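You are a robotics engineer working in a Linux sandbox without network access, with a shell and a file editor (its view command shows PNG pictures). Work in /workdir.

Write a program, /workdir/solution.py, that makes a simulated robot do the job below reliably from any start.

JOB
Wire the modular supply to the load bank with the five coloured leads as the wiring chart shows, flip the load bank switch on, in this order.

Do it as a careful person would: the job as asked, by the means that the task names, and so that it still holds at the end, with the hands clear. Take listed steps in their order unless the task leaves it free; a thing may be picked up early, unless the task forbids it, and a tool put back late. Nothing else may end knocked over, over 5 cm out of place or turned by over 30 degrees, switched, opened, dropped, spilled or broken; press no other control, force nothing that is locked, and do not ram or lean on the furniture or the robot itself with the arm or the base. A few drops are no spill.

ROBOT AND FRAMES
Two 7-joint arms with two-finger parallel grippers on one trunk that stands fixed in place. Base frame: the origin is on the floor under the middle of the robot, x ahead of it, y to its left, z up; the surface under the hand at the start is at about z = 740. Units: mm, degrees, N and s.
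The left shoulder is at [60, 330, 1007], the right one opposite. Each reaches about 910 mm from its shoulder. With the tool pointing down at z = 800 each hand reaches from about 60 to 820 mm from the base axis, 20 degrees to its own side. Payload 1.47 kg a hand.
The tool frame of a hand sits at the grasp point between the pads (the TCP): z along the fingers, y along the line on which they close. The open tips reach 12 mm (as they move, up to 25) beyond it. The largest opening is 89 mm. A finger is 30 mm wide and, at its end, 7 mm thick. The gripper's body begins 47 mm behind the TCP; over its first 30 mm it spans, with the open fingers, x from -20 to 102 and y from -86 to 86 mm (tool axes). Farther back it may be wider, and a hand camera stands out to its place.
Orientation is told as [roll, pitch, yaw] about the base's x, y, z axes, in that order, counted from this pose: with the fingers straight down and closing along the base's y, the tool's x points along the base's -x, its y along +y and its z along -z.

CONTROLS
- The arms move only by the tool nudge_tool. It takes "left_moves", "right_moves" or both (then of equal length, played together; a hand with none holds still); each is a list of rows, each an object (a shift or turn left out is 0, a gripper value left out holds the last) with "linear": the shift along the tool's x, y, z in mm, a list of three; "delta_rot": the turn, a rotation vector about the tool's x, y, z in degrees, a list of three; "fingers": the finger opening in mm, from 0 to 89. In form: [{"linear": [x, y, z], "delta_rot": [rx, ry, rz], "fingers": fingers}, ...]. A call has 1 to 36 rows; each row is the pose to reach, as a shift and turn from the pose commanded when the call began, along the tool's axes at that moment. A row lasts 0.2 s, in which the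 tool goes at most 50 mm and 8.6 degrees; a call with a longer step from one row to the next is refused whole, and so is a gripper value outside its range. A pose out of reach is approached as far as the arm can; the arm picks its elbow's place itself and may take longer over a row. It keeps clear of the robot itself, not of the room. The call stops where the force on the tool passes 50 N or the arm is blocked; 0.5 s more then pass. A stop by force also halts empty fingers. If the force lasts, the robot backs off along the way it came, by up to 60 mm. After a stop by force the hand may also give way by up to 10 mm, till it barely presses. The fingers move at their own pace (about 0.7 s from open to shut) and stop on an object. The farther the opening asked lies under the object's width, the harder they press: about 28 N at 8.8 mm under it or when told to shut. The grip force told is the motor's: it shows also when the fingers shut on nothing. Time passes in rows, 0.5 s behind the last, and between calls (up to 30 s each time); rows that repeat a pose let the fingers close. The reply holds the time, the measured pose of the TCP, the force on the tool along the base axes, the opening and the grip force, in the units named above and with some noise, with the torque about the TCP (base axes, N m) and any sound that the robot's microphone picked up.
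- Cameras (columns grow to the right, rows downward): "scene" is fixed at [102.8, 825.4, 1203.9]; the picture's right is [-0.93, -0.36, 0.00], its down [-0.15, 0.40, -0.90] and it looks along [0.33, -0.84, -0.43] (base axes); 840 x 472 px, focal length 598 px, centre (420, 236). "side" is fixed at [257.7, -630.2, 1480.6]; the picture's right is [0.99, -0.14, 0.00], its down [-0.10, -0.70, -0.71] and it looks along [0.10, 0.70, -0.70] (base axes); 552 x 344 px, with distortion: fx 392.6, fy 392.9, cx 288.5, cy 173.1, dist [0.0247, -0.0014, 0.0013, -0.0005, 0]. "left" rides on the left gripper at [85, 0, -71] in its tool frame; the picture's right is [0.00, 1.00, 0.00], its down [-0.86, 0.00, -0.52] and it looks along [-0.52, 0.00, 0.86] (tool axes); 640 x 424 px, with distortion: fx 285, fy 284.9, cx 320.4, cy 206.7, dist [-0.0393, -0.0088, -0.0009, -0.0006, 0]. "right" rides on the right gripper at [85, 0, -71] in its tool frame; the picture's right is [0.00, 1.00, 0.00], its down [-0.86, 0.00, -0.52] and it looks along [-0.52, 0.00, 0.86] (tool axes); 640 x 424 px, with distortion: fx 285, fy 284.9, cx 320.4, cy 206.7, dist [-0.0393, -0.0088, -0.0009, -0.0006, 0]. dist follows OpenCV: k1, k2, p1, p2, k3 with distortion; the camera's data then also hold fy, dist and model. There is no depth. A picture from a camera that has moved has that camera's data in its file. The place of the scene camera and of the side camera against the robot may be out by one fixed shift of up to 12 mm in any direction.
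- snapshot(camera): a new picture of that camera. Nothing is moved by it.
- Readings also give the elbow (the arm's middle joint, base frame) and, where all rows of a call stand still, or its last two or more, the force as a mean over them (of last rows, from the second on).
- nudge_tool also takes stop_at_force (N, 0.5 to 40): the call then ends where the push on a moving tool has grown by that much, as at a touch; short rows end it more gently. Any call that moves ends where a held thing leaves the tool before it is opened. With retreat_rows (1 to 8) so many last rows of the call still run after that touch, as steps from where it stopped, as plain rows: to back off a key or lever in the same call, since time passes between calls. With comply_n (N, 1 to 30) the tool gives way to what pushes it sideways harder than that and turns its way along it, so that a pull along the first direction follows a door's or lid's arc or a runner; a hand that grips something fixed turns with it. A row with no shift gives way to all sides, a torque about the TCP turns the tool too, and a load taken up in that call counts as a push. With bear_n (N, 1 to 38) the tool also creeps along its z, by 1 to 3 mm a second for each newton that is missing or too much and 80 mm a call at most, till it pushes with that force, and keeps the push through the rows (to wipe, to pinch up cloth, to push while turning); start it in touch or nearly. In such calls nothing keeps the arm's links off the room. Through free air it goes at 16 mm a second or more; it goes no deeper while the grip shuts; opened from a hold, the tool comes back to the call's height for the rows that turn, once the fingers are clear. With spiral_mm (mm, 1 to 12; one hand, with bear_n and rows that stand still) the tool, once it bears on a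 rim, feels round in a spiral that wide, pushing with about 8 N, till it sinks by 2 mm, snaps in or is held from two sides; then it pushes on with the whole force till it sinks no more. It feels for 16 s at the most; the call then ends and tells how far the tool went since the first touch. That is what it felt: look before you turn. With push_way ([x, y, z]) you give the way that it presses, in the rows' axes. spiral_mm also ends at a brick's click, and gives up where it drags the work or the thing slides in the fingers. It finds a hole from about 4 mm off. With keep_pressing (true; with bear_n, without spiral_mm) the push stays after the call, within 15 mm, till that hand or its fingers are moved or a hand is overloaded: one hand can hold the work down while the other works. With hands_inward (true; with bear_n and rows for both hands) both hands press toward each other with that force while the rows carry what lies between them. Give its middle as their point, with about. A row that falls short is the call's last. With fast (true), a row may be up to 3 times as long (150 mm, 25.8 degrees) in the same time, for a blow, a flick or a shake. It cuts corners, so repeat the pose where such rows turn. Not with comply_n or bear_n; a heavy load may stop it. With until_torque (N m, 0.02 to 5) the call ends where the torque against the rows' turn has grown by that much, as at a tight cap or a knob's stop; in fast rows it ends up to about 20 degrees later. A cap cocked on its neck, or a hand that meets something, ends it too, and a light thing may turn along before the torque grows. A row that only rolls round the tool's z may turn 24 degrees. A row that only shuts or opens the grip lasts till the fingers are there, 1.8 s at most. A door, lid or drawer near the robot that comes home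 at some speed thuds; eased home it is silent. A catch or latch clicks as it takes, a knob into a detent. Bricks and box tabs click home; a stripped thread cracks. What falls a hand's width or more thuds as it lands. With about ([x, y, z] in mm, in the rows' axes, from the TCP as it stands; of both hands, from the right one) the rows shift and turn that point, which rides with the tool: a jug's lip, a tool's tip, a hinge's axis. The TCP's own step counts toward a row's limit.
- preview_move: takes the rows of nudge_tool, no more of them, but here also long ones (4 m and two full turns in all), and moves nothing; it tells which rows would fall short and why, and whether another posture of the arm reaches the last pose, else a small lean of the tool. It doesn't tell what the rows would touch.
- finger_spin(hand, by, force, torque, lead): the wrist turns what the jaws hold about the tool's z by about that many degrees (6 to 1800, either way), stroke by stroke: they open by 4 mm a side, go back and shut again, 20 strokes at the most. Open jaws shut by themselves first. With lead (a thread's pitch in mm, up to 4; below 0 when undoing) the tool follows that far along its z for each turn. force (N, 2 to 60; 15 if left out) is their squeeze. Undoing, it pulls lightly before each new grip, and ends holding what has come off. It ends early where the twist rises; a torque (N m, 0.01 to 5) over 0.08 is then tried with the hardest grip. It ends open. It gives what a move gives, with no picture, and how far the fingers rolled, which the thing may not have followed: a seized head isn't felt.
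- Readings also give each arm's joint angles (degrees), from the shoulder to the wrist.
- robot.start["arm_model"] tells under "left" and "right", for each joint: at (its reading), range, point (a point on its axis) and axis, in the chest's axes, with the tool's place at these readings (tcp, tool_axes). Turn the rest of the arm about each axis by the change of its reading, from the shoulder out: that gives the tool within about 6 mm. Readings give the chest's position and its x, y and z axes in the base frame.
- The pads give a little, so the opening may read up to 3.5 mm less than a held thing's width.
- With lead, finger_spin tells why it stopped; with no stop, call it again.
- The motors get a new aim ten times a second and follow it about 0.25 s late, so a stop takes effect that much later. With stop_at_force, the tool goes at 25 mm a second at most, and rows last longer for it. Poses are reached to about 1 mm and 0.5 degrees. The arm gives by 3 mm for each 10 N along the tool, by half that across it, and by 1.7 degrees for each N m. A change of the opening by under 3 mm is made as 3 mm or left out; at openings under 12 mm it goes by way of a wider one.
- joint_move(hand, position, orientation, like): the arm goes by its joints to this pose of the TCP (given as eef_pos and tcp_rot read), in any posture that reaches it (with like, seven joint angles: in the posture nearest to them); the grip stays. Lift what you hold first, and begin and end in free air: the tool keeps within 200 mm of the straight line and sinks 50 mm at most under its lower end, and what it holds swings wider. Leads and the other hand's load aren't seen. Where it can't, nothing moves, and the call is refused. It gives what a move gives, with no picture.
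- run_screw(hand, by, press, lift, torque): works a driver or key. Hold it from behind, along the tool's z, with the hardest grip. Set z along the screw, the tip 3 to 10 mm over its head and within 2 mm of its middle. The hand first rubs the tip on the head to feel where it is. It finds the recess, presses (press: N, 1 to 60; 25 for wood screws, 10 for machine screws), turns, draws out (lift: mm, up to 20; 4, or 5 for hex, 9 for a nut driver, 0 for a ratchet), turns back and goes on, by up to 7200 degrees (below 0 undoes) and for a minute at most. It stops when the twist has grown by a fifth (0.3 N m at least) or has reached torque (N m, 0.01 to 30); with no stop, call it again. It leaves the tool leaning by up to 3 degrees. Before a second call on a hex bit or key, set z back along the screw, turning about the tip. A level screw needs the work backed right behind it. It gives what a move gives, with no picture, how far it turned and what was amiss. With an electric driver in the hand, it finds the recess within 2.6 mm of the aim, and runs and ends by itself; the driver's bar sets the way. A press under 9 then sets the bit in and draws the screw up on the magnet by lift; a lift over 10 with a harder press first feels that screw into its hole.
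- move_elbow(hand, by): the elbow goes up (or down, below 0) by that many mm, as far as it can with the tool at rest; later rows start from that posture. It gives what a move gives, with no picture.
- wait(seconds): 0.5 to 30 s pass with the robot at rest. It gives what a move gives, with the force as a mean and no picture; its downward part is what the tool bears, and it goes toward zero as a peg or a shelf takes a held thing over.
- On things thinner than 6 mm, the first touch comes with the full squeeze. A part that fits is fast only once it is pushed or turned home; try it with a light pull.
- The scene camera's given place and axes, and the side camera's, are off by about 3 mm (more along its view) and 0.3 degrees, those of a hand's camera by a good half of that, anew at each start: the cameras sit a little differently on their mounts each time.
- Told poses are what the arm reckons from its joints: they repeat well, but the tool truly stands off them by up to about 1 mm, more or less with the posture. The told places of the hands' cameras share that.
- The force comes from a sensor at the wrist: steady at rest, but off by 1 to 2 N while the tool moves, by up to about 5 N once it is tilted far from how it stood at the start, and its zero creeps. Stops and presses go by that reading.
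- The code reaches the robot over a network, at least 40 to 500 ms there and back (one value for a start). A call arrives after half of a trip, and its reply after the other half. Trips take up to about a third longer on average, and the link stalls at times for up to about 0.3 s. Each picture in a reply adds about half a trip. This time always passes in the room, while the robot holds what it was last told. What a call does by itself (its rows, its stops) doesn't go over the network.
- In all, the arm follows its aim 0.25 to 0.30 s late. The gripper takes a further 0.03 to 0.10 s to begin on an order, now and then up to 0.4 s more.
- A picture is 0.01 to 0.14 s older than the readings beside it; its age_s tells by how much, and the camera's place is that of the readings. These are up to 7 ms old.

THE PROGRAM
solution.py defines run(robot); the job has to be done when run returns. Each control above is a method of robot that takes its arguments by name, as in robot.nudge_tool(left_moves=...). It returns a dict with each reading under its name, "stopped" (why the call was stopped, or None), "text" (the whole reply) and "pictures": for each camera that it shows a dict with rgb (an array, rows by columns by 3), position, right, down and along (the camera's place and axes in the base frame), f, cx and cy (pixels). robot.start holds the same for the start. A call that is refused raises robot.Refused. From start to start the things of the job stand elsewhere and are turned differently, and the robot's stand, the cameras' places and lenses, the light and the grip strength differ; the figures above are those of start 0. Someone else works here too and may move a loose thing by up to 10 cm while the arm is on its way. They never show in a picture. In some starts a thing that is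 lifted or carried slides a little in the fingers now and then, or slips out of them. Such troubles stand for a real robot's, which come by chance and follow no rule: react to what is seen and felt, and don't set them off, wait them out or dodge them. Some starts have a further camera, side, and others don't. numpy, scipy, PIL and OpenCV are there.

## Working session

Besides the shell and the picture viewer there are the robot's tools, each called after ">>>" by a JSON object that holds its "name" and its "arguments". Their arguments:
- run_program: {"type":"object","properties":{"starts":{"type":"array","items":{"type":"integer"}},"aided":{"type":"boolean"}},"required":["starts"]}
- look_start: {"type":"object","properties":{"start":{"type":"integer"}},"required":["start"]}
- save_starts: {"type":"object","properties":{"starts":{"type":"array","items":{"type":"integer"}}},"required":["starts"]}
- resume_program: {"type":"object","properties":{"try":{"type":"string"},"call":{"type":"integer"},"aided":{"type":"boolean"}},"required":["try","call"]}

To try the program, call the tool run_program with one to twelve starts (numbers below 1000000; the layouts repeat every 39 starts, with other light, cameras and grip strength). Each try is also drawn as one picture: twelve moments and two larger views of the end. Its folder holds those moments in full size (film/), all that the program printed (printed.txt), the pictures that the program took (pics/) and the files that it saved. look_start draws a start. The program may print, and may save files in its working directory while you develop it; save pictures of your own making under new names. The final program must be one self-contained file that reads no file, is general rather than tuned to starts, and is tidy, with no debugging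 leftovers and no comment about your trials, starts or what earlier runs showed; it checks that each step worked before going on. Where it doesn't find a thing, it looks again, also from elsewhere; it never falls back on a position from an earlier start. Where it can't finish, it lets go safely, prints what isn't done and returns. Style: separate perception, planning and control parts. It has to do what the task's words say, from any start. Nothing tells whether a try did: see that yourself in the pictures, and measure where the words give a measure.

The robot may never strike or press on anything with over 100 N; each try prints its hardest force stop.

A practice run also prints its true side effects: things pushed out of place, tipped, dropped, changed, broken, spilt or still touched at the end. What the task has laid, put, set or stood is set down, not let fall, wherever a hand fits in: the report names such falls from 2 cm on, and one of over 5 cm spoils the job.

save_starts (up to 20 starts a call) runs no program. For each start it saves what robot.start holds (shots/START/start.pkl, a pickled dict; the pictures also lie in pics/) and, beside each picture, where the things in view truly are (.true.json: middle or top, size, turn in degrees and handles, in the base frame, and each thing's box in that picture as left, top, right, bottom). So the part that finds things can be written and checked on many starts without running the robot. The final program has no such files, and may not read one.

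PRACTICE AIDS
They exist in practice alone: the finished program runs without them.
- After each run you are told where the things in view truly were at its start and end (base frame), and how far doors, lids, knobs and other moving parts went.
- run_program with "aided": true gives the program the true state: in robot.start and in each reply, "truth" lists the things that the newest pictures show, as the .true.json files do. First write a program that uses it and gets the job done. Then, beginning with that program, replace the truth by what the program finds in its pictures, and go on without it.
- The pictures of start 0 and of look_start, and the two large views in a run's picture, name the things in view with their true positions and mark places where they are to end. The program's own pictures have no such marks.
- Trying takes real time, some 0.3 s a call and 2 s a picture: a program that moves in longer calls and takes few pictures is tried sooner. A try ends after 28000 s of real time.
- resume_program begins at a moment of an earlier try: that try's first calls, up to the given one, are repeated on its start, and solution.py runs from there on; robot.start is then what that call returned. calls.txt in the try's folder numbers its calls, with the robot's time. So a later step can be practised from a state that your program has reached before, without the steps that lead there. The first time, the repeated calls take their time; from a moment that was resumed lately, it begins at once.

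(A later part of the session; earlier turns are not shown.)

```bash
cd /workdir && cat src/e_job.py
```

```text
# ======================================================================================
# The job
# ======================================================================================

MAX_ROUNDS = 60


class Unfinished(Exception):
    """The job can't go on."""


class Job:
    def __init__(self, robot):
        self.rig = Rig(robot)
        self.sockets, self.wiring = {}, {}
        self.seated = {colour: set() for colour in COLOURS}
        self.setbacks = dict.fromkeys(COLOURS, 0)
        self.failures = []
        self.switched = False

    def socket(self, colour, hand):
        return self.sockets[hand][self.wiring[colour][hand]]

    def open_hands(self, colour):
        return [hand for hand in HANDS if hand not in self.seated[colour]]

    def wired(self):
        return not any(self.open_hands(colour) for colour in COLOURS)

    def look_with_both(self, x, y, z, pitch):
        """A picture from either hand, with the hands open and mirroring each other."""
        self.rig.travel({hand: [pose((x, SIDE[hand] * y, z), pitch=pitch)] for hand in HANDS},
                        dict.fromkeys(HANDS, OPEN))
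        return {hand: self.rig.look(hand) for hand in HANDS}

    @staticmethod
    def parked(hand):
        return pose((-110, SIDE[hand] * 330, 240))

    # ---- finding the bench

    def find_bench(self):
        rig, taken = self.rig, []
        for x, y, z, pitch in ((400, 220, 1030, 20), (400, 190, 1100, -5), (350, 260, 1120, -15), (450, 170, 1140, 5)):
            taken.append(self.look_with_both(x, y, z, pitch))
            if len(taken) == 1:
                rig.table_chroma = {hand: taken[0][hand].table_chroma for hand in HANDS}
            elif (frame := find_boxes(list(taken[-1].values()))) is not None:
                break
        else:
            raise Unfinished("the supply and the load bank weren't found")
        rig.camera_offsets = {hand: camera_offset([pictures[hand] for pictures in taken]) for hand in HANDS}
        rig.set_frame(np.array([*frame[:2], TABLE_HEIGHT]), frame[2])

    def find_sockets(self):
        """Measure both rows of sockets, and lay the frame along them; returns pictures of the faces."""
        rig = self.rig
        for nearer in (0, 10, -15):
            level = self.look_with_both(-115 + nearer, 125, 105, -25)
            steep = self.look_with_both(-55 + nearer, 125, 120, -8)
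            shifts = {hand: socket_shift([level[hand], steep[hand]], hand) for hand in HANDS}
            if any(shift is None for shift in shifts.values()):
                continue
            middles = {hand: SOCKETS[hand].mean(0) + shifts[hand] for hand in HANDS}
            origin = (shifts["left"] + shifts["right"]) / 2
            origin[2] *= abs(origin[2]) > 3
            yaw = heading_of(middles["left"] - middles["right"]) - 90
            yaw *= abs(yaw) > 0.6
            rig.set_frame(origin, yaw)
            self.sockets = {hand: SOCKETS[hand] - SOCKETS[hand].mean(0) + (middles[hand] - origin) @ turn(yaw)
                            for hand in HANDS}
            return {hand: [read_label(level[hand], socket + shifts[hand], hand) for socket in SOCKETS[hand]]
                    for hand in HANDS}
        raise Unfinished("the sockets weren't found")

    def read_wiring(self, labels):
        for hand, x, z in (("left", -130, 360), ("right", -110, 340), ("left", -80, 330)):
            paths = {other: [self.parked(other)] for other in HANDS}
            paths[hand] = [pose((x, SIDE[hand] * 20, z), SIDE[hand] * 5, pitch=-35)]
            self.rig.travel(paths)
            self.wiring = read_chart(self.rig.look(hand), labels)
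            if self.wiring:
                return
        raise Unfinished("the wiring chart couldn't be read")

    # ---- wiring

    def survey(self, attempt):
        """The table from above; later attempts look from somewhat other places."""
        aside = (0, 40, -30)[attempt % 3]
        near_edge = 370 - self.rig.origin[0]
        rows = [self.look_with_both(x, 200 + aside, 275, 12) for x in (-45, near_edge)]
        if not aside:
            for hand in HANDS:
                self.rig.keep_posture(hand)
        return TableMap([picture for row in rows for picture in row.values()])

    def work_on_a_lead(self, table):
        """Choose a lead, and either plug it in or bring an end of it to a better place."""
        leads, ends = {}, {}
        for colour in filter(self.open_hands, COLOURS):
            anchors = [self.socket(colour, hand) for hand in self.seated[colour]]
            if lead := table.lead(colour, anchors):
                leads[colour] = lead
                ends[colour] = loose_ends(colour, lead, self.open_hands(colour), anchors[0] if anchors else None)
        if not ends:
            return False
        loops = {colour: finished_loop([self.socket(colour, hand) for hand in HANDS]) for colour in ends}
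        colour = next_colour(ends, loops, table.lies_on(leads), self.setbacks)
        self.setbacks[colour] += 1

        grasps = self.choose_grasps(ends[colour], table)
        ready = [grasp for grasp in grasps if grasp.kind == READY]
        if ready and (len(ready) == len(grasps) or self.setbacks[colour] % 5 == 0):
            self.connect(ready, table)
        elif grasps:
            self.rearrange(min((grasp for grasp in grasps if grasp.kind != READY), key=lambda grasp: grasp.cost), table)
        return bool(grasps)

    def choose_grasps(self, ends, table):
        """Look closely at the ends, and find the best grasp for each that has one."""
        rig = self.rig
        if len(ends) == 2 and ends[0].place[1] - ends[1].place[1] < HANDS_APART:
            ends = [max(ends, key=lambda end: SIDE[end.hand] * end.place[1])]
        paths = {hand: [self.parked(hand)] for hand in HANDS}
        for end in ends:
            heading = end.plug.heading if end.plug else heading_of(end.cord[0] - end.cord[:8][-1])
            paths[end.hand] = [view_from_above(end.hand, end.place, heading)]
        rig.travel(paths, dict.fromkeys(HANDS, PLUG_OPENING))
        grasps = []
        for end in ends:
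            end.picture = rig.look(end.hand)
            plug, close = plug_in_view(end.picture, end.colour, end.place)
            if end.plug and not plug and close.read(close.labels, end.place) == TABLE:
                return []
            end.plug = plug if plug and table.read(table.top, plug.centre) else None
            grasps.append(best_grasp([*body_grasps(end, close), *cord_grasps(end, table)], self.failures))
        return [grasp for grasp in grasps if grasp]

    def take(self, grasp):
        """Go over the grasp, correct it by a last look, and grip; returns the width held or None."""
        rig, hand, end = self.rig, grasp.hand, grasp.end
        above = grasp.backed_off(55)
        path = [above]
        if np.linalg.norm((above - rig.aims[hand])[:2]) > 70 or abs(above[5] - rig.aims[hand][5]) > 20 or above[3]:
            path.insert(0, grasp.backed_off(110))
        width = None
        if rig.travel({hand: path}, {hand: grasp.opening}) and self.correct(grasp, rig.look(hand)):
            rig.go(hand, grasp.backed_off(40))
            width = close_on(rig, grasp)
        low, high = (2.0, 6.5) if grasp.kind == CORD else (12.5, 21.0)
        if width is not None and low < width < high:
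            return width
        self.failures.append(grasp)
        rig.grip(hand, grasp.opening)
        rise(rig, hand)
        return None

    @staticmethod
    def correct(grasp, picture):
        """Fit the grasp to a last picture; False if the lead no longer lies as planned."""
        end, tool = grasp.end, grasp.tool
        if grasp.kind == CORD:
            seen = cord_in_view(picture, end.colour, tool[:3])
            if seen is None:
                return False
            place, heading = seen
            across = direction(heading + 90)[:2]
            yaw = tool[5] + np.clip(wrapped(2 * (heading - tool[5])) / 2, -15, 15)
            grasp.tool = pose((*tool[:2] + across * ((place - tool[:2]) @ across), tool[2]), yaw)
            if clearance(grasp.tool, grasp.opening) < 3:
                grasp.tool[5] = tool[5]
            return clearance(grasp.tool, grasp.opening) > 1
        plug = PlugMatcher([end.picture, picture], end.colour, end.plug.centre).refine(end.plug, [1, 1, 2, 3, 0])
        if PlugMatcher([picture], end.colour, plug.centre).score(np.array([*plug.centre, plug.heading, 0])) < 0.3:
            return False
        if plug.centre[2] < -1:
            return False
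        if plug.centre[2] < BODY_HALF[2] + 2.5:
            plug.centre[2] = BODY_HALF[2]
        grasp.tool = body_grip(plug, tool[5] + plug.heading - end.plug.heading, grasp.along, tool[3])
        end.plug = plug
        return clearance(grasp.tool) > 1

    def rearrange(self, grasp, table):
        rig, hand = self.rig, grasp.hand
        other = other_hand(hand)
        rig.travel({other: [self.parked(other)]})
        shift = tow_shift(grasp, table) if grasp.kind == CORD else None
        if grasp.kind == CORD and shift is None:
            self.failures.append(grasp)
        elif self.take(grasp) is None:
            return
        elif grasp.kind == CORD:
            set_down(rig, hand, moved(grasp.tool, (*shift, 1.5)), grasp.opening,
                     lift=np.clip(0.5 * grasp.along, 22, 60))
        else:
            self.lay_down(grasp, table)

    def lay_down(self, grasp, table):
        """Lay the held plug flat on a clear place."""
        rig, hand, end = self.rig, grasp.hand, grasp.end
        turned = rig.aims[hand][5] - grasp.tool[5]
        centre = end.plug.centre + (rig.aims[hand] - grasp.tool)[:3]
        plug = resting_place(end, Plug(centre, end.plug.heading + turned), table)
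        yaw = grasp.tool[5] + plug.heading - end.plug.heading
        set_down(rig, hand, body_grip(plug, yaw, grasp.along, grasp.tool[3]), PLUG_OPENING)

    def connect(self, grasps, table):
        """Take the plugs, carry them together before their sockets, and put them in."""
        rig, held = self.rig, []
        for grasp in grasps:
            width = self.take(grasp)
            if width is not None and 15.6 < width < 18.0:
                held.append(grasp)
                continue
            for other in held:
                rig.grip(other.hand, PLUG_OPENING)
                rise(rig, other.hand)
            if width is not None:
                self.lay_down(grasp, table)
            return
        colour = held[0].end.colour
        arrived = rig.move({grasp.hand: carry_path(rig.aims[grasp.hand], self.socket(colour, grasp.hand))
                            for grasp in held}, guard=SNAG_FORCE, hold=1)
        for grasp in held:
            if rig.width(grasp.hand) < 12:
                rise(rig, grasp.hand)
            elif arrived and self.insert(colour, grasp.hand):
                self.seated[colour].add(grasp.hand)
            elif rig.width(grasp.hand) < 12:
                rise(rig, grasp.hand)
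            else:
                self.lay_down(grasp, table)
        self.check_seats()

    def insert(self, colour, hand):
        """Put the plug that hovers before its socket in; if that fails, it is still held."""
        rig, socket = self.rig, self.socket(colour, hand)
        hover, ahead = rig.aims[hand], GRIP_BACK
        for higher in (0, 0, 2.5, -2.5):
            picture = rig.look(hand)
            plug = plug_in_hand(picture, ahead)
            entry = plug and entry_pose(plug, picture.tool, socket + [0, 0, higher])
            if entry is None or rig.width(hand) < 12:
                break
            before = moved(entry, (-9, 0, 0))
            if not rig.go(hand, before, guard=SNAG_FORCE, hold=1):
                break
            rig.trim(hand, before)
            rig.shift(hand, (22, 0, 0), guard=TOUCH_FORCE)
            outcome = SNAPPED if "snap" in rig.heard else push_home(rig, hand)
            ease_off(rig, hand, entry[4])
            if outcome == SNAPPED:
                rig.grip(hand, 22)
                rise(rig, hand)
                return True
            late = rig.tool(hand)[0] - entry[0]
            rig.shift(hand, (-14, 0, 0), hold=1)
            ahead -= late - (0 if outcome == MISSED else 4.5)
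            if abs(ahead - GRIP_BACK) > 5:
                break
        rig.go(hand, hover)
        return False

    def check_seats(self):
        """Look at all plugs put in so far; returns those that stand somewhat out of their seats."""
        pictures, proud = self.look_with_both(-25, 125, TRAVEL_HEIGHT, 0), []
        for colour in COLOURS:
            for hand in list(self.seated[colour]):
                gap = seat_gap(pictures[hand], colour, self.socket(colour, hand))
                if gap is None:
                    self.seated[colour].discard(hand)
                elif gap > 2.5:
                    proud.append((colour, hand, gap))
        return proud

    def wire(self):
        idle = 0
        for _ in range(MAX_ROUNDS):
            idle = 0 if self.work_on_a_lead(self.survey(idle)) else idle + 1
            if self.wired():
                return
            if idle > 6:
                break
        raise Unfinished("not all leads could be plugged in")

    # ---- switching on

    def switch_on(self):
        rig, hand = self.rig, "right"
        for _ in range(4):
            knob = knob_place(self.look_with_both(10, 125, 190, 0)[hand])
            if knob is not None and knob[1] < KNOB_ON[1] + 5:
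                self.switched = True
                return
            if knob is None:
                continue
            beside = pose(knob + [0, 22, 22])
            rig.travel({"left": [self.parked("left")], hand: [moved(beside, (0, 0, 45))]}, {hand: 0})
            rig.grip(hand, 0)
            rig.go(hand, beside, guard=TOUCH_FORCE)
            for _ in range(14):
                rig.shift(hand, (0, -4, 0), hold=1)
                push = rig.force(hand)[1]
                if push > PUSH_FORCE - 5 or (rig.tool(hand)[1] < KNOB_ON[1] + 15.5 and push > 3):
                    break
            rig.go(hand, moved(rig.tool(hand), (0, 6, 0)))
            rig.shift(hand, (0, 0, 50))
        raise Unfinished("the load bank's switch wasn't seen to be on")

    def clear_hands(self):
        for hand in HANDS:
            rise(self.rig, hand)
        self.rig.travel({hand: [self.parked(hand)] for hand in HANDS}, dict.fromkeys(HANDS, OPEN))


def run(robot):
    job = Job(robot)
    try:
        job.find_bench()
        job.read_wiring(job.find_sockets())
        job.wire()
        job.switch_on()
    except Unfinished as trouble:
        print("Not done:", trouble)
    job.clear_hands()
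```

```bash
cd /workdir && cat src/b_perception.py
```

```text
# ======================================================================================
# Perception
# ======================================================================================

# Pixel labels; those of the leads' colours are their indices in COLOURS.
RED, ORANGE, YELLOW, BLUE, WHITE, TABLE, DARK, GREY, HIDDEN = range(9)
HUES = {RED: (-17, 40), ORANGE: (-62, -17), YELLOW: (-110, -62), BLUE: (100, 160)}
PLUG_SEEN = 0.45


class Picture:
    """A hand camera's picture, with the camera's and the tool's place."""

    def __init__(self, shot, position, axes, tool, opening, table_chroma=None):
        self.lens, self.position, self.axes, self.tool = shot, position, axes, tool
        self.rgb = cv2.GaussianBlur(shot["rgb"].astype(np.float32), (0, 0), 0.7)
        self.grey = self.rgb.mean(2)
        logs = np.log(self.rgb + 4)
        self.chroma = logs[..., [0, 2]] - logs[..., [1]]
        self.hidden = self.outline([self.from_tool(corners(block))
                                    for block in finger_blocks(opening)], margin=2)
        self.hidden[-22:] = True
        self.table_chroma = self._table_chroma() if table_chroma is None else table_chroma
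        self.labels = self._labels()
        value = self.rgb.max(2) + 1
        self.dimness = np.clip((0.65 - value / cv2.dilate(value, np.ones((7, 7)))) / 0.2, -1, 1)

    def from_tool(self, points):
        return self.tool[:3] + points @ tool_axes(self.tool).T

    def project(self, points):
        local = (points - self.position) @ self.axes.T
        depth = np.maximum(local[..., 2], 1.0)
        x, y = local[..., 0] / depth, local[..., 1] / depth
        k1, k2, p1, p2, k3 = self.lens["dist"]
        r2 = np.minimum(x * x + y * y, 2.5)
        gain = 1 + r2 * (k1 + r2 * (k2 + r2 * k3))
        near = r2 < 2.5
        u = x * gain + near * (2 * p1 * x * y + p2 * (r2 + 2 * x * x))
        v = y * gain + near * (2 * p2 * x * y + p1 * (r2 + 2 * y * y))
        return np.stack([u * self.lens["f"] + self.lens["cx"],
                         v * self.lens["fy"] + self.lens["cy"]], -1)

    def sample(self, image, points):
        u, v = np.moveaxis(self.project(points), -1, 0)
        return ndimage.map_coordinates(image, [v, u], order=1, mode="nearest")

    def labels_at(self, points, labels=None):
        u, v = np.moveaxis(np.rint(self.project(points)).astype(int), -1, 0)
        height, width = self.labels.shape
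        found = (self.labels if labels is None else labels)[v.clip(0, height - 1), u.clip(0, width - 1)]
        return np.where((u >= 0) & (u < width) & (v >= 0) & (v < height), found, HIDDEN)

    def outline(self, solids, margin=0):
        """Mask of the pixels that these convex solids cover."""
        mask = np.zeros(self.grey.shape, np.uint8)
        for solid in solids:
            pixels = np.rint(self.project(solid).clip(-9999, 9999)).astype(np.int32)
            cv2.fillConvexPoly(mask, cv2.convexHull(pixels), 1)
        return cv2.dilate(mask, np.ones((2 * margin + 1,) * 2, np.uint8)) > 0

    def _table_chroma(self):
        """The commonest warm, pale colour: the camera's cast is measured against it."""
        warmth = -self.chroma[..., 1]
        pale = ~self.hidden & (self.grey > 50) & (warmth < 0.5) & (abs(self.chroma[..., 0]) < 0.3)
        warm = pale & (warmth >= np.percentile(warmth[pale], 60))
        return np.median(self.chroma[warm], 0)

    def _labels(self):
        u, v = np.moveaxis(self.chroma - self.table_chroma, -1, 0)
        strength, hue = np.hypot(u, v), np.degrees(np.arctan2(v, u))
        coolness = 0.92 * v - 0.4 * u
        plain = ((strength < 0.05) & ~self.hidden).astype(np.float32)
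        usual = np.median(self.grey[plain > 0]) if plain.any() else 120.0
        spread = lambda image: cv2.blur(cv2.blur(image, (31, 31)), (31, 31))
        light = self.grey / ((spread(self.grey * plain) + 0.02 * usual) / (spread(plain) + 0.02))

        labels = np.where(coolness > 0.055, GREY, TABLE).astype(np.uint8)
        labels[(coolness > 0.095) & (light > 0.55)] = WHITE
        labels[light < 0.5] = DARK
        vivid = (strength > 0.3) & (strength * (self.rgb.max(2) + 4) > 20)
        for label, (low, high) in HUES.items():
            labels[vivid & (hue >= low) & (hue < high)] = label
        near_blue = ndimage.binary_dilation(labels == BLUE, iterations=3)
        labels[(labels == WHITE) & near_blue & (light < 1.15)] = GREY
        labels[self.hidden] = HIDDEN
        return labels


def camera_offset(pictures):
    """How far the camera truly sits from its told place, in tool axes, judged by the fingers.

    The pictures are taken with the fingers fully open, each before another background.
    """
    picture = pictures[0]
    brightest = np.max([other.grey for other in pictures], 0)
    counts = (10, 8, 4, 4)
    half = np.concatenate([np.linspace(*edge, n) for edge, n in zip(FINGER_EDGES, counts)])
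    half_way = np.repeat(FINGER_EDGES[:, 1] - FINGER_EDGES[:, 0], counts, 0)
    points, ways = (np.concatenate([a, a * [1, -1, 1]]) for a in (half, half_way))
    middles = np.sign(points) * [0, 48, 0]
    seen = lambda at, offset: picture.project(picture.from_tool(at - offset))

    offset = np.zeros(3)
    for reach in (14, 4, 2.5):
        pixels = seen(points, offset)
        normals = (seen(points + 0.01 * ways, offset) - pixels)[:, ::-1] * [-1, 1]
        normals *= np.sign(((pixels - seen(middles, offset)) * normals).sum(1))[:, None]
        normals /= np.linalg.norm(normals, axis=1, keepdims=True)
        steps = np.arange(-reach, reach, 0.1)
        probes = pixels[:, None] + steps[:, None] * normals[:, None]
        slopes = np.gradient(ndimage.map_coordinates(brightest, probes.T[::-1]).T, 0.1, axis=1)
        edges, weights = steps[slopes.argmax(1)], np.clip(slopes.max(1) / 15, 0, 1)
        # The fourth unknown is the bias that blur gives to all edges alike.
        misfit = lambda v: weights * (((seen(points, v[:3]) - pixels) * normals).sum(1) + v[3] - edges)
        offset = optimize.least_squares(misfit, [*offset, 0], loss="cauchy", f_scale=0.4).x[:3]
    return offset


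def find_boxes(pictures):
    """The bench frame as [x, y, yaw] in the base frame, or None if the boxes aren't seen."""
    ys = np.linspace(46, 204, 6)
    box = np.concatenate([grid([28, 55], ys, [86]), grid([0], ys, [22, 53, 80])])
    around = np.concatenate([grid([-8, -30], np.linspace(-200, 200, 11), [0]),
                             grid([0], [-225, -25, 0, 25, 225], [0])])
    parts = ((box, {DARK: 1}), (box * [1, -1, 1], {GREY: 1, WHITE: 1}),
             (around, {TABLE: 1, RED: 0, ORANGE: 0, YELLOW: 0, BLUE: 0}))

    def scores(origins, yaw):
        total = 0
        for points, worth in parts:
            table = np.array([worth.get(label, -1) for label in range(HIDDEN)] + [0])
            placed = origins[:, None] + points @ turn(yaw).T
            total = total + np.mean([table[p.labels_at(placed)].mean(1) for p in pictures], 0)
        return total / len(parts)

    origins = grid(np.arange(380, 720, 12), np.arange(-220, 300, 12), [TABLE_HEIGHT])
    yaws = np.arange(-20, 21, 5)
    coarse = np.array([scores(origins, yaw) for yaw in yaws])
    row, column = np.unravel_index(coarse.argmax(), coarse.shape)
    best, score = climb(lambda v: scores(np.array([[*v[:2], TABLE_HEIGHT]]), v[2])[0],
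                        [*origins[column, :2], yaws[row]], [6, 6, 2], halvings=2)
    return best if score > 0.45 else None


def socket_shift(pictures, hand):
    """How far that box's row of sockets lies from its expected place, or None if not seen."""
    def rings(grow):
        y, z = np.add(SOCKET_HALF_SIZE[hand], grow)
        ring = np.concatenate([grid([0], np.linspace(-y, y, 7), [-z, z]),
                               grid([0], [-y, y], np.linspace(-z, z, 5))])
        return (SOCKETS[hand][:, None] + ring).reshape(-1, 3)

    inner, outer = rings(0), rings(2)
    images = [np.log(picture.grey + 10) for picture in pictures]

    def contrast(shifts):
        shifts = np.reshape(shifts, (-1, 1, 3))
        return SIDE[hand] * np.mean([(p.sample(image, inner + shifts) - p.sample(image, outer + shifts)).mean(1)
                                     for p, image in zip(pictures, images)], 0)

    trials = grid(np.arange(-14, 15, 2), np.arange(-14, 15, 2), np.arange(-6, 7, 2))
    rough = trials[contrast(trials).argmax()]
    fit = optimize.minimize(lambda shift: -contrast(shift)[0], rough, method="Nelder-Mead",
                            options={"initial_simplex": rough + np.vstack([np.zeros(3), np.eye(3)]),
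                                     "xatol": 0.02, "fatol": 1.0})
    return fit.x if -fit.fun > 0.12 else None


def read_glyph(picture, centre, up, half_height, light_ink):
    """The character printed round that point, centred and scaled, as a unit vector."""
    steps = np.linspace(-half_height, half_height, 48)
    points = centre - steps[:, None, None] * up - steps[None, :, None] * np.array([0, 1.0, 0])
    ink = picture.sample(picture.grey, points) * (1 if light_ink else -1)
    low, high = np.percentile(ink, [30, 97])
    ink = np.clip((ink - low) / max(high - low, 1), 0, 1).astype(np.float32)
    blobs, _ = ndimage.label(ink > 0.45)
    rows, columns = np.nonzero(blobs == 1 + np.bincount(blobs[10:-10, 10:-10].ravel(), minlength=2)[1:].argmax())
    if len(rows) == 0:
        return np.zeros(256)
    size = int(np.ptp(rows)) + 3
    middle = ((columns.min() + columns.max()) / 2, (rows.min() + rows.max()) / 2)
    glyph = cv2.resize(cv2.getRectSubPix(ink, (size, size), middle), (16, 16), interpolation=cv2.INTER_AREA)
    glyph = cv2.GaussianBlur(glyph, (0, 0), 0.7).ravel()
    glyph -= glyph.mean()
    return glyph / max(np.linalg.norm(glyph), 1e-6)


def read_label(picture, socket, hand):
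    return read_glyph(picture, socket + [0, 0, 27], np.array([0, 0, 1.0]), 12, light_ink=hand == "left")


def read_chart(chart, labels):
    """For each colour, the index of its socket on either box; None if the chart is unclear.

    The characters on the chart are matched with those printed over the sockets.
    """
    up = turn(0, CHART_TILT)[:, 2]
    rows = CHART_FOOT + np.outer(CHART_ROWS, up)
    tiles = (rows[:, None] + [(0, CHART_TILE_Y, 0), (0, -CHART_TILE_Y, 0)]).reshape(-1, 1, 3)
    rim = grid([0], [-18, -15, 15, 18], [-12, 0, 12]) @ turn(0, CHART_TILT).T
    gaps = grid([0], [-15, 0, 15], [-16.8, 16.8]) @ turn(0, CHART_TILT).T
    gaps = np.concatenate([gaps, grid([0], [-23.5, 23.5], [-12, 12]) @ turn(0, CHART_TILT).T])
    fit = lambda shift: (chart.sample(chart.grey, tiles + gaps + shift).mean()
                         - chart.sample(chart.grey, tiles + rim + shift).mean())
    trials = grid([0], np.arange(-16, 17, 2), np.arange(-12, 13, 2)) @ turn(0, CHART_TILT).T
    rows = rows + climb(fit, max(trials, key=fit), [2, 1, 1], halvings=2)[0]

    places = {}
    for hand in HANDS:
        on_chart = [read_glyph(chart, row + [0, SIDE[hand] * CHART_TILE_Y, 0], up, 13.5, True) for row in rows]
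        likeness = np.array(on_chart) @ np.array(labels[hand]).T
        _, places[hand] = optimize.linear_sum_assignment(-likeness)
        if likeness[range(5), places[hand]].min() < 0.55:
            return None

    bar = grid([0], np.r_[-110:-60:5, 65:115:5], [-3, 0, 3]) @ turn(0, CHART_TILT).T
    shares = np.array([np.bincount(chart.labels_at(row + bar), minlength=9)[:5] / len(bar) for row in rows])
    _, colours = optimize.linear_sum_assignment(-shares)
    if np.sort(shares[range(5), colours])[1] < 0.5:
        return None
    return {COLOURS[colour]: {hand: int(places[hand][row]) for hand in HANDS}
            for row, colour in enumerate(colours)}


def _round_part(back, front, back_radius, front_radius):
    angles = np.arange(8) * np.pi / 4
    return np.array([(x, radius * np.cos(a), radius * np.sin(a))
                     for x, radius in ((back, back_radius), (front, front_radius)) for a in angles])


class PlugMatcher:
    """Scores how well a plug of one colour, in some pose near a point, explains the pictures."""

    # Stub of cord, boot, body and nose, from back to front.
    PARTS = (_round_part(BOOT_END - 10, BOOT_END, CORD_RADIUS, CORD_RADIUS),
             _round_part(BOOT_END, -BODY_HALF[0], 3.2, 5.0),
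             corners((-BODY_HALF, BODY_HALF)),
             corners(((BODY_HALF[0], -6.2, -4.4), (NOSE_TIP, 6.2, 4.4))))
    POINTS = np.concatenate(PARTS)
    STARTS = np.cumsum([len(part) for part in PARTS])[:-1]
    SPANS = np.array([(part[:, 0].min(), part[:, 0].max()) for part in PARTS])
    SIZE, REACH = 160, 52.0

    def __init__(self, pictures, colour, near, parts=(0, 1, 2, 3)):
        self.parts = parts
        self.views = [self._view(picture, COLOURS.index(colour), near) for picture in pictures]

    def _view(self, picture, label, near):
        """An enlarged cut-out, as evidence for the lead's colour and for black."""
        labels = picture.labels
        unknown = ((labels <= WHITE) & (labels != label)) | (labels == HIDDEN)
        coloured = np.where(labels == label, 1.0, unknown - 1.0)
        black = np.where(labels == DARK, 1.0, np.where(unknown, 0.0, picture.dimness))
        black[picture.outline([corners(BOXES["left"])], 1) & (labels == DARK)] = 0
        on_bank = picture.outline([corners(BOXES["right"])], 1)
        if label == WHITE:
            coloured[on_bank & ((labels == WHITE) | (labels == GREY))] = 0
        middle, beside = picture.project(np.array([near, near + picture.axes[0]]))
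        zoom = self.SIZE / (2 * self.REACH * np.linalg.norm(beside - middle))
        shift = self.SIZE / 2 - zoom * middle
        cut = lambda image: cv2.warpAffine(image.astype(np.float32), np.c_[zoom * np.eye(2), shift],
                                           (self.SIZE, self.SIZE))
        return picture, zoom, shift, cut(coloured), cut(black)

    def score(self, values):
        """About 1 for a plug in full view at [x, y, z, heading, pitch], and below 0 for none."""
        axes = turn(values[3], values[4])
        points = values[:3] + self.POINTS @ axes.T
        total = 0.0
        for picture, zoom, shift, coloured, black in self.views:
            pixels = np.split(np.rint(16 * (zoom * picture.project(points) + shift)).astype(np.int32), self.STARTS)
            eye = (picture.position - values[:3]) @ axes[:, 0]
            remoteness = np.maximum(self.SPANS[:, 0] - eye, eye - self.SPANS[:, 1])
            canvas = np.zeros((self.SIZE, self.SIZE), np.uint8)
            for part in sorted(self.parts, key=lambda k: -remoteness[k]):
                cv2.fillConvexPoly(canvas, cv2.convexHull(pixels[part]), 1 + part % 2, shift=4)
            total += coloured[canvas == 1].sum() + 1.5 * black[canvas == 2].sum()
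        return total / len(self.views) / (800 * (self.SIZE / (2 * self.REACH)) ** 2)

    def refine(self, plug, steps):
        values, score = climb(self.score, [*plug.centre, plug.heading, plug.pitch], steps)
        return Plug(values[:3], values[3], values[4], score)

    def search(self, near):
        """The best plug lying level round that point, whichever way it heads."""
        headings = sorted(range(0, 360, 20), key=lambda h: -self.score(np.array([*near, h, 0])))
        rough = [climb(self.score, [*near, heading, 0], [4, 4, 0, 12, 0], halvings=2)
                 for heading in (headings[0], headings[0] + 180, headings[2])]
        values, _ = max(rough, key=lambda fit: fit[1])
        return self.refine(Plug(values[:3], values[3]), [1.5, 1.5, 0, 4, 0])


class TableMap:
    """The pixel labels of some pictures, laid out on the table."""

    CELL = 2.0

    def __init__(self, pictures, low=(-520, -660), high=(100, 660), whole=True):
        self.pictures, self.low = pictures, np.array(low, float)
        xs, ys = (np.arange(a, b, self.CELL) for a, b in zip(low, high))
        points = grid(xs, ys, [4]).reshape(len(xs), len(ys), 3)
        self.labels = np.full(points.shape[:2], HIDDEN, np.uint8)
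        nearest = np.full(points.shape[:2], np.inf)
        for picture in pictures:
            fixtures = picture.outline([corners(block) for block in (*BOXES.values(), CHART)], 2)
            labels = picture.labels_at(points, np.where(fixtures, HIDDEN, picture.labels))
            distance = np.linalg.norm(points - picture.position, axis=-1)
            better = (labels != HIDDEN) & (distance < nearest)
            self.labels[better], nearest[better] = labels[better], distance[better]
        self.top = self._table_top() if whole else np.ones(self.labels.shape, bool)

    def _table_top(self):
        blobs, _ = ndimage.label(ndimage.binary_opening(self.labels == TABLE, iterations=4))
        cells = np.argwhere((blobs > 0) & (np.bincount(blobs.ravel())[blobs] > 3000))
        top = np.zeros(blobs.shape, np.uint8)
        if len(cells):
            cv2.fillConvexPoly(top, cv2.convexHull(cells[:, ::-1].astype(np.int32)), 1)
        return top > 0

    def places(self, cells):
        return self.low + self.CELL * np.asarray(cells)

    def read(self, image, places):
        cells = np.rint((np.asarray(places)[..., :2] - self.low) / self.CELL).astype(int)
        return image[tuple(np.moveaxis(cells.clip(0, np.array(image.shape) - 1), -1, 0))]

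    def mask(self, colour):
        """The cells of that lead, without specks."""
        mask = (self.labels == COLOURS.index(colour)) & self.top
        blobs, _ = ndimage.label(mask, np.ones((3, 3)))
        return mask & (np.bincount(blobs.ravel())[blobs] >= 10)

    def loose_plugs(self, colour):
        """Plugs of that colour that lie on the table, the clearest first."""
        density = ndimage.gaussian_filter(self.mask(colour).astype(float), 5 / self.CELL)
        peaks = np.argwhere((density == ndimage.maximum_filter(density, 11)) & (density > 0.42))
        plugs = []
        for cell in sorted(peaks, key=lambda cell: -density[tuple(cell)])[:6]:
            near = np.array([*self.places(cell), BODY_HALF[2]])
            seeing = [p for p in self.pictures if p.labels_at(near) != HIDDEN]
            if seeing:
                picture = min(seeing, key=lambda p: np.linalg.norm(p.position - near))
                plugs.append(PlugMatcher([picture], colour, near).search(near))
        distinct = []
        for plug in sorted(plugs, key=lambda plug: -plug.score):
            if plug.score > PLUG_SEEN and all(np.linalg.norm(plug.centre - other.centre) > 25 for other in distinct):
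                distinct.append(plug)
        return distinct

    def trace(self, colour, start=None, end=None):
        """The cord as points on the table; an end that isn't given is the farthest one seen."""
        mask = self.mask(colour)
        regions, _ = ndimage.label(ndimage.distance_transform_edt(~mask) < 32 / self.CELL)
        if not mask.any():
            return None
        region = regions == np.bincount(regions[mask]).argmax()
        cells, own = np.argwhere(region), mask[region]
        costs = np.where(self.labels == TABLE, 20.0, 5.0)
        costs[mask] = 1 + 1 / ndimage.distance_transform_edt(mask)[mask]
        tree = cKDTree(self.places(cells))
        pairs = tree.query_pairs(1.5 * self.CELL, output_type="ndarray")
        lengths = np.linalg.norm(cells[pairs[:, 0]] - cells[pairs[:, 1]], axis=1)
        graph = sparse.csr_matrix((lengths * costs[region][pairs].mean(1), pairs.T), (len(cells),) * 2)

        def walk(source):
            distance, previous = sparse.csgraph.dijkstra(graph, False, source, return_predecessors=True)
            return np.where(own, distance, -1).argmax(), previous

        first = walk(own.argmax())[0] if start is None else tree.query(start[:2])[1]
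        farthest, previous = walk(first)
        path = [farthest if end is None else tree.query(end[:2])[1]]
        while path[-1] != first:
            path.append(previous[path[-1]])
        cord = ndimage.gaussian_filter1d(self.places(cells[path[::-1]]), 2.5, axis=0, mode="nearest")
        return resampled(cord, CORD_STEP)

    def lead(self, colour, seated):
        """That lead, or None; seated lists the sockets that already hold a plug of it."""
        plugs = [plug for plug in self.loose_plugs(colour)
                 if not any(np.linalg.norm((plug.centre - socket)[:2]) < 50 for socket in seated)]
        plugs = (plugs[:2 - len(seated)] + [None, None])[:2]
        ends = [plug.at(BOOT_END) for plug in plugs if plug] + [socket - [35, 0, 0] for socket in seated]
        cord = self.trace(colour, *ends)
        if cord is None:
            return None
        if seated and not plugs[0]:
            cord = cord[::-1]
        return Lead(cord, plugs)

    def lies_on(self, leads):
        """Pairs (upper, lower) of colours: where two leads cross, the upper one stays in view."""
        lines = {}
        for colour, lead in leads.items():
            bodies = [np.linspace(plug.at(-12), plug.at(12), 25)[:, :2] for plug in lead.plugs if plug]
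            line = np.concatenate([resampled(lead.cord, 1.0), *bodies])
            lines[colour] = line, self.read(self.labels, line) == COLOURS.index(colour)
        shown = {}
        for a, b in itertools.permutations(lines, 2):
            close = cKDTree(lines[b][0]).query(lines[a][0])[0] < 4
            if close.any():
                shown[a, b] = lines[a][1][close].mean()
        return {(a, b) for a, b in shown if shown[a, b] > shown[b, a] + 0.1}


def plug_in_view(picture, colour, near):
    """The plug of that colour that lies nearest that point in a close picture, or None."""
    local = TableMap([picture], near[:2] - 120, near[:2] + 120, whole=False)
    plugs = [plug for plug in local.loose_plugs(colour) if np.linalg.norm(plug.centre - near) < 45]
    return (plugs[0] if plugs else None), local


def cord_in_view(picture, colour, near):
    """A point of that cord close to near and the cord's heading there, or None."""
    local = TableMap([picture], near[:2] - 60, near[:2] + 60, whole=False)
    places = local.places(np.argwhere(local.mask(colour)))
    gaps = np.linalg.norm(places - near[:2], axis=1)
    if len(places) == 0 or gaps.min() > 15:
        return None
    piece = places[np.linalg.norm(places - places[gaps.argmin()], axis=1) < 16]
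    return piece.mean(0), heading_of(np.linalg.svd(piece - piece.mean(0))[2][0])


def plug_in_hand(picture, ahead):
    """The held plug, given how far ahead of the TCP its centre is; None if it isn't seen.

    Its height and pitch follow from three edges between black and colour: the front of the
    body, and both ends of the boot.
    """
    expected = picture.from_tool(np.array([-ahead, 0, GRIP_RISE]))
    brightness = np.log(picture.rgb.max(2) + 8)
    angles = np.radians(np.linspace(-40, 40, 7))

    def arc(x, radius):
        return np.c_[np.full(len(angles), x), radius * np.sin(angles), radius * np.cos(angles)]

    across = np.linspace(-4, 4, len(angles))
    coloured = np.array([grid([10.6], across, [7]), arc(-12, 6.0), arc(-22.0, CORD_RADIUS)])
    black = np.array([grid([13.4], across, [7]), arc(-12, 4.0), arc(-19.2, CORD_RADIUS)])

    def contrast(values):
        points = expected + [0, 0, values[0]] + np.array([coloured, black]) @ turn(picture.tool[5], values[1]).T
        bright, dark = picture.sample(brightness, points).mean(2)
        return np.sqrt((bright - dark).clip(0)).mean()

    rough = max(itertools.product(np.arange(-9, 9.1, 0.75), range(-30, 31, 3)), key=contrast)
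    (higher, pitch), score = climb(contrast, rough, [0.4, 1.5])
    return Plug(expected + [0, 0, higher], picture.tool[5], pitch, score) if score > 0.7 else None


def seat_gap(picture, colour, socket):
    """How far that plug stands out of its seat in that socket; None if it isn't in it."""
    home = socket - [BODY_HALF[0], 0, 0]
    matcher = PlugMatcher([picture], colour, home, parts=(1, 2))
    gap = max(np.arange(-3, 12), key=lambda gap: matcher.score(np.array([*home - [gap, 0, 0], 0, 0])))
    plug = matcher.refine(Plug(home - [gap, 0, 0], 0), [0.5, 1, 0, 0, 0])
    return home[0] - plug.centre[0] if plug.score > 0.1 else None


def knob_place(picture):
    """Where the switch's red knob stands on its track, or None."""
    top = grid([-4, 0, 4], np.arange(-5, 6), [6])
    places = np.linspace(KNOB_OFF + [0, 10, 0], KNOB_ON - [0, 10, 0], 45)
    redness = (picture.labels_at(places[:, None] + top) == RED).mean(1)
    return places[redness > 0.9 * redness.max()].mean(0) if redness.max() > 0.6 else None
```

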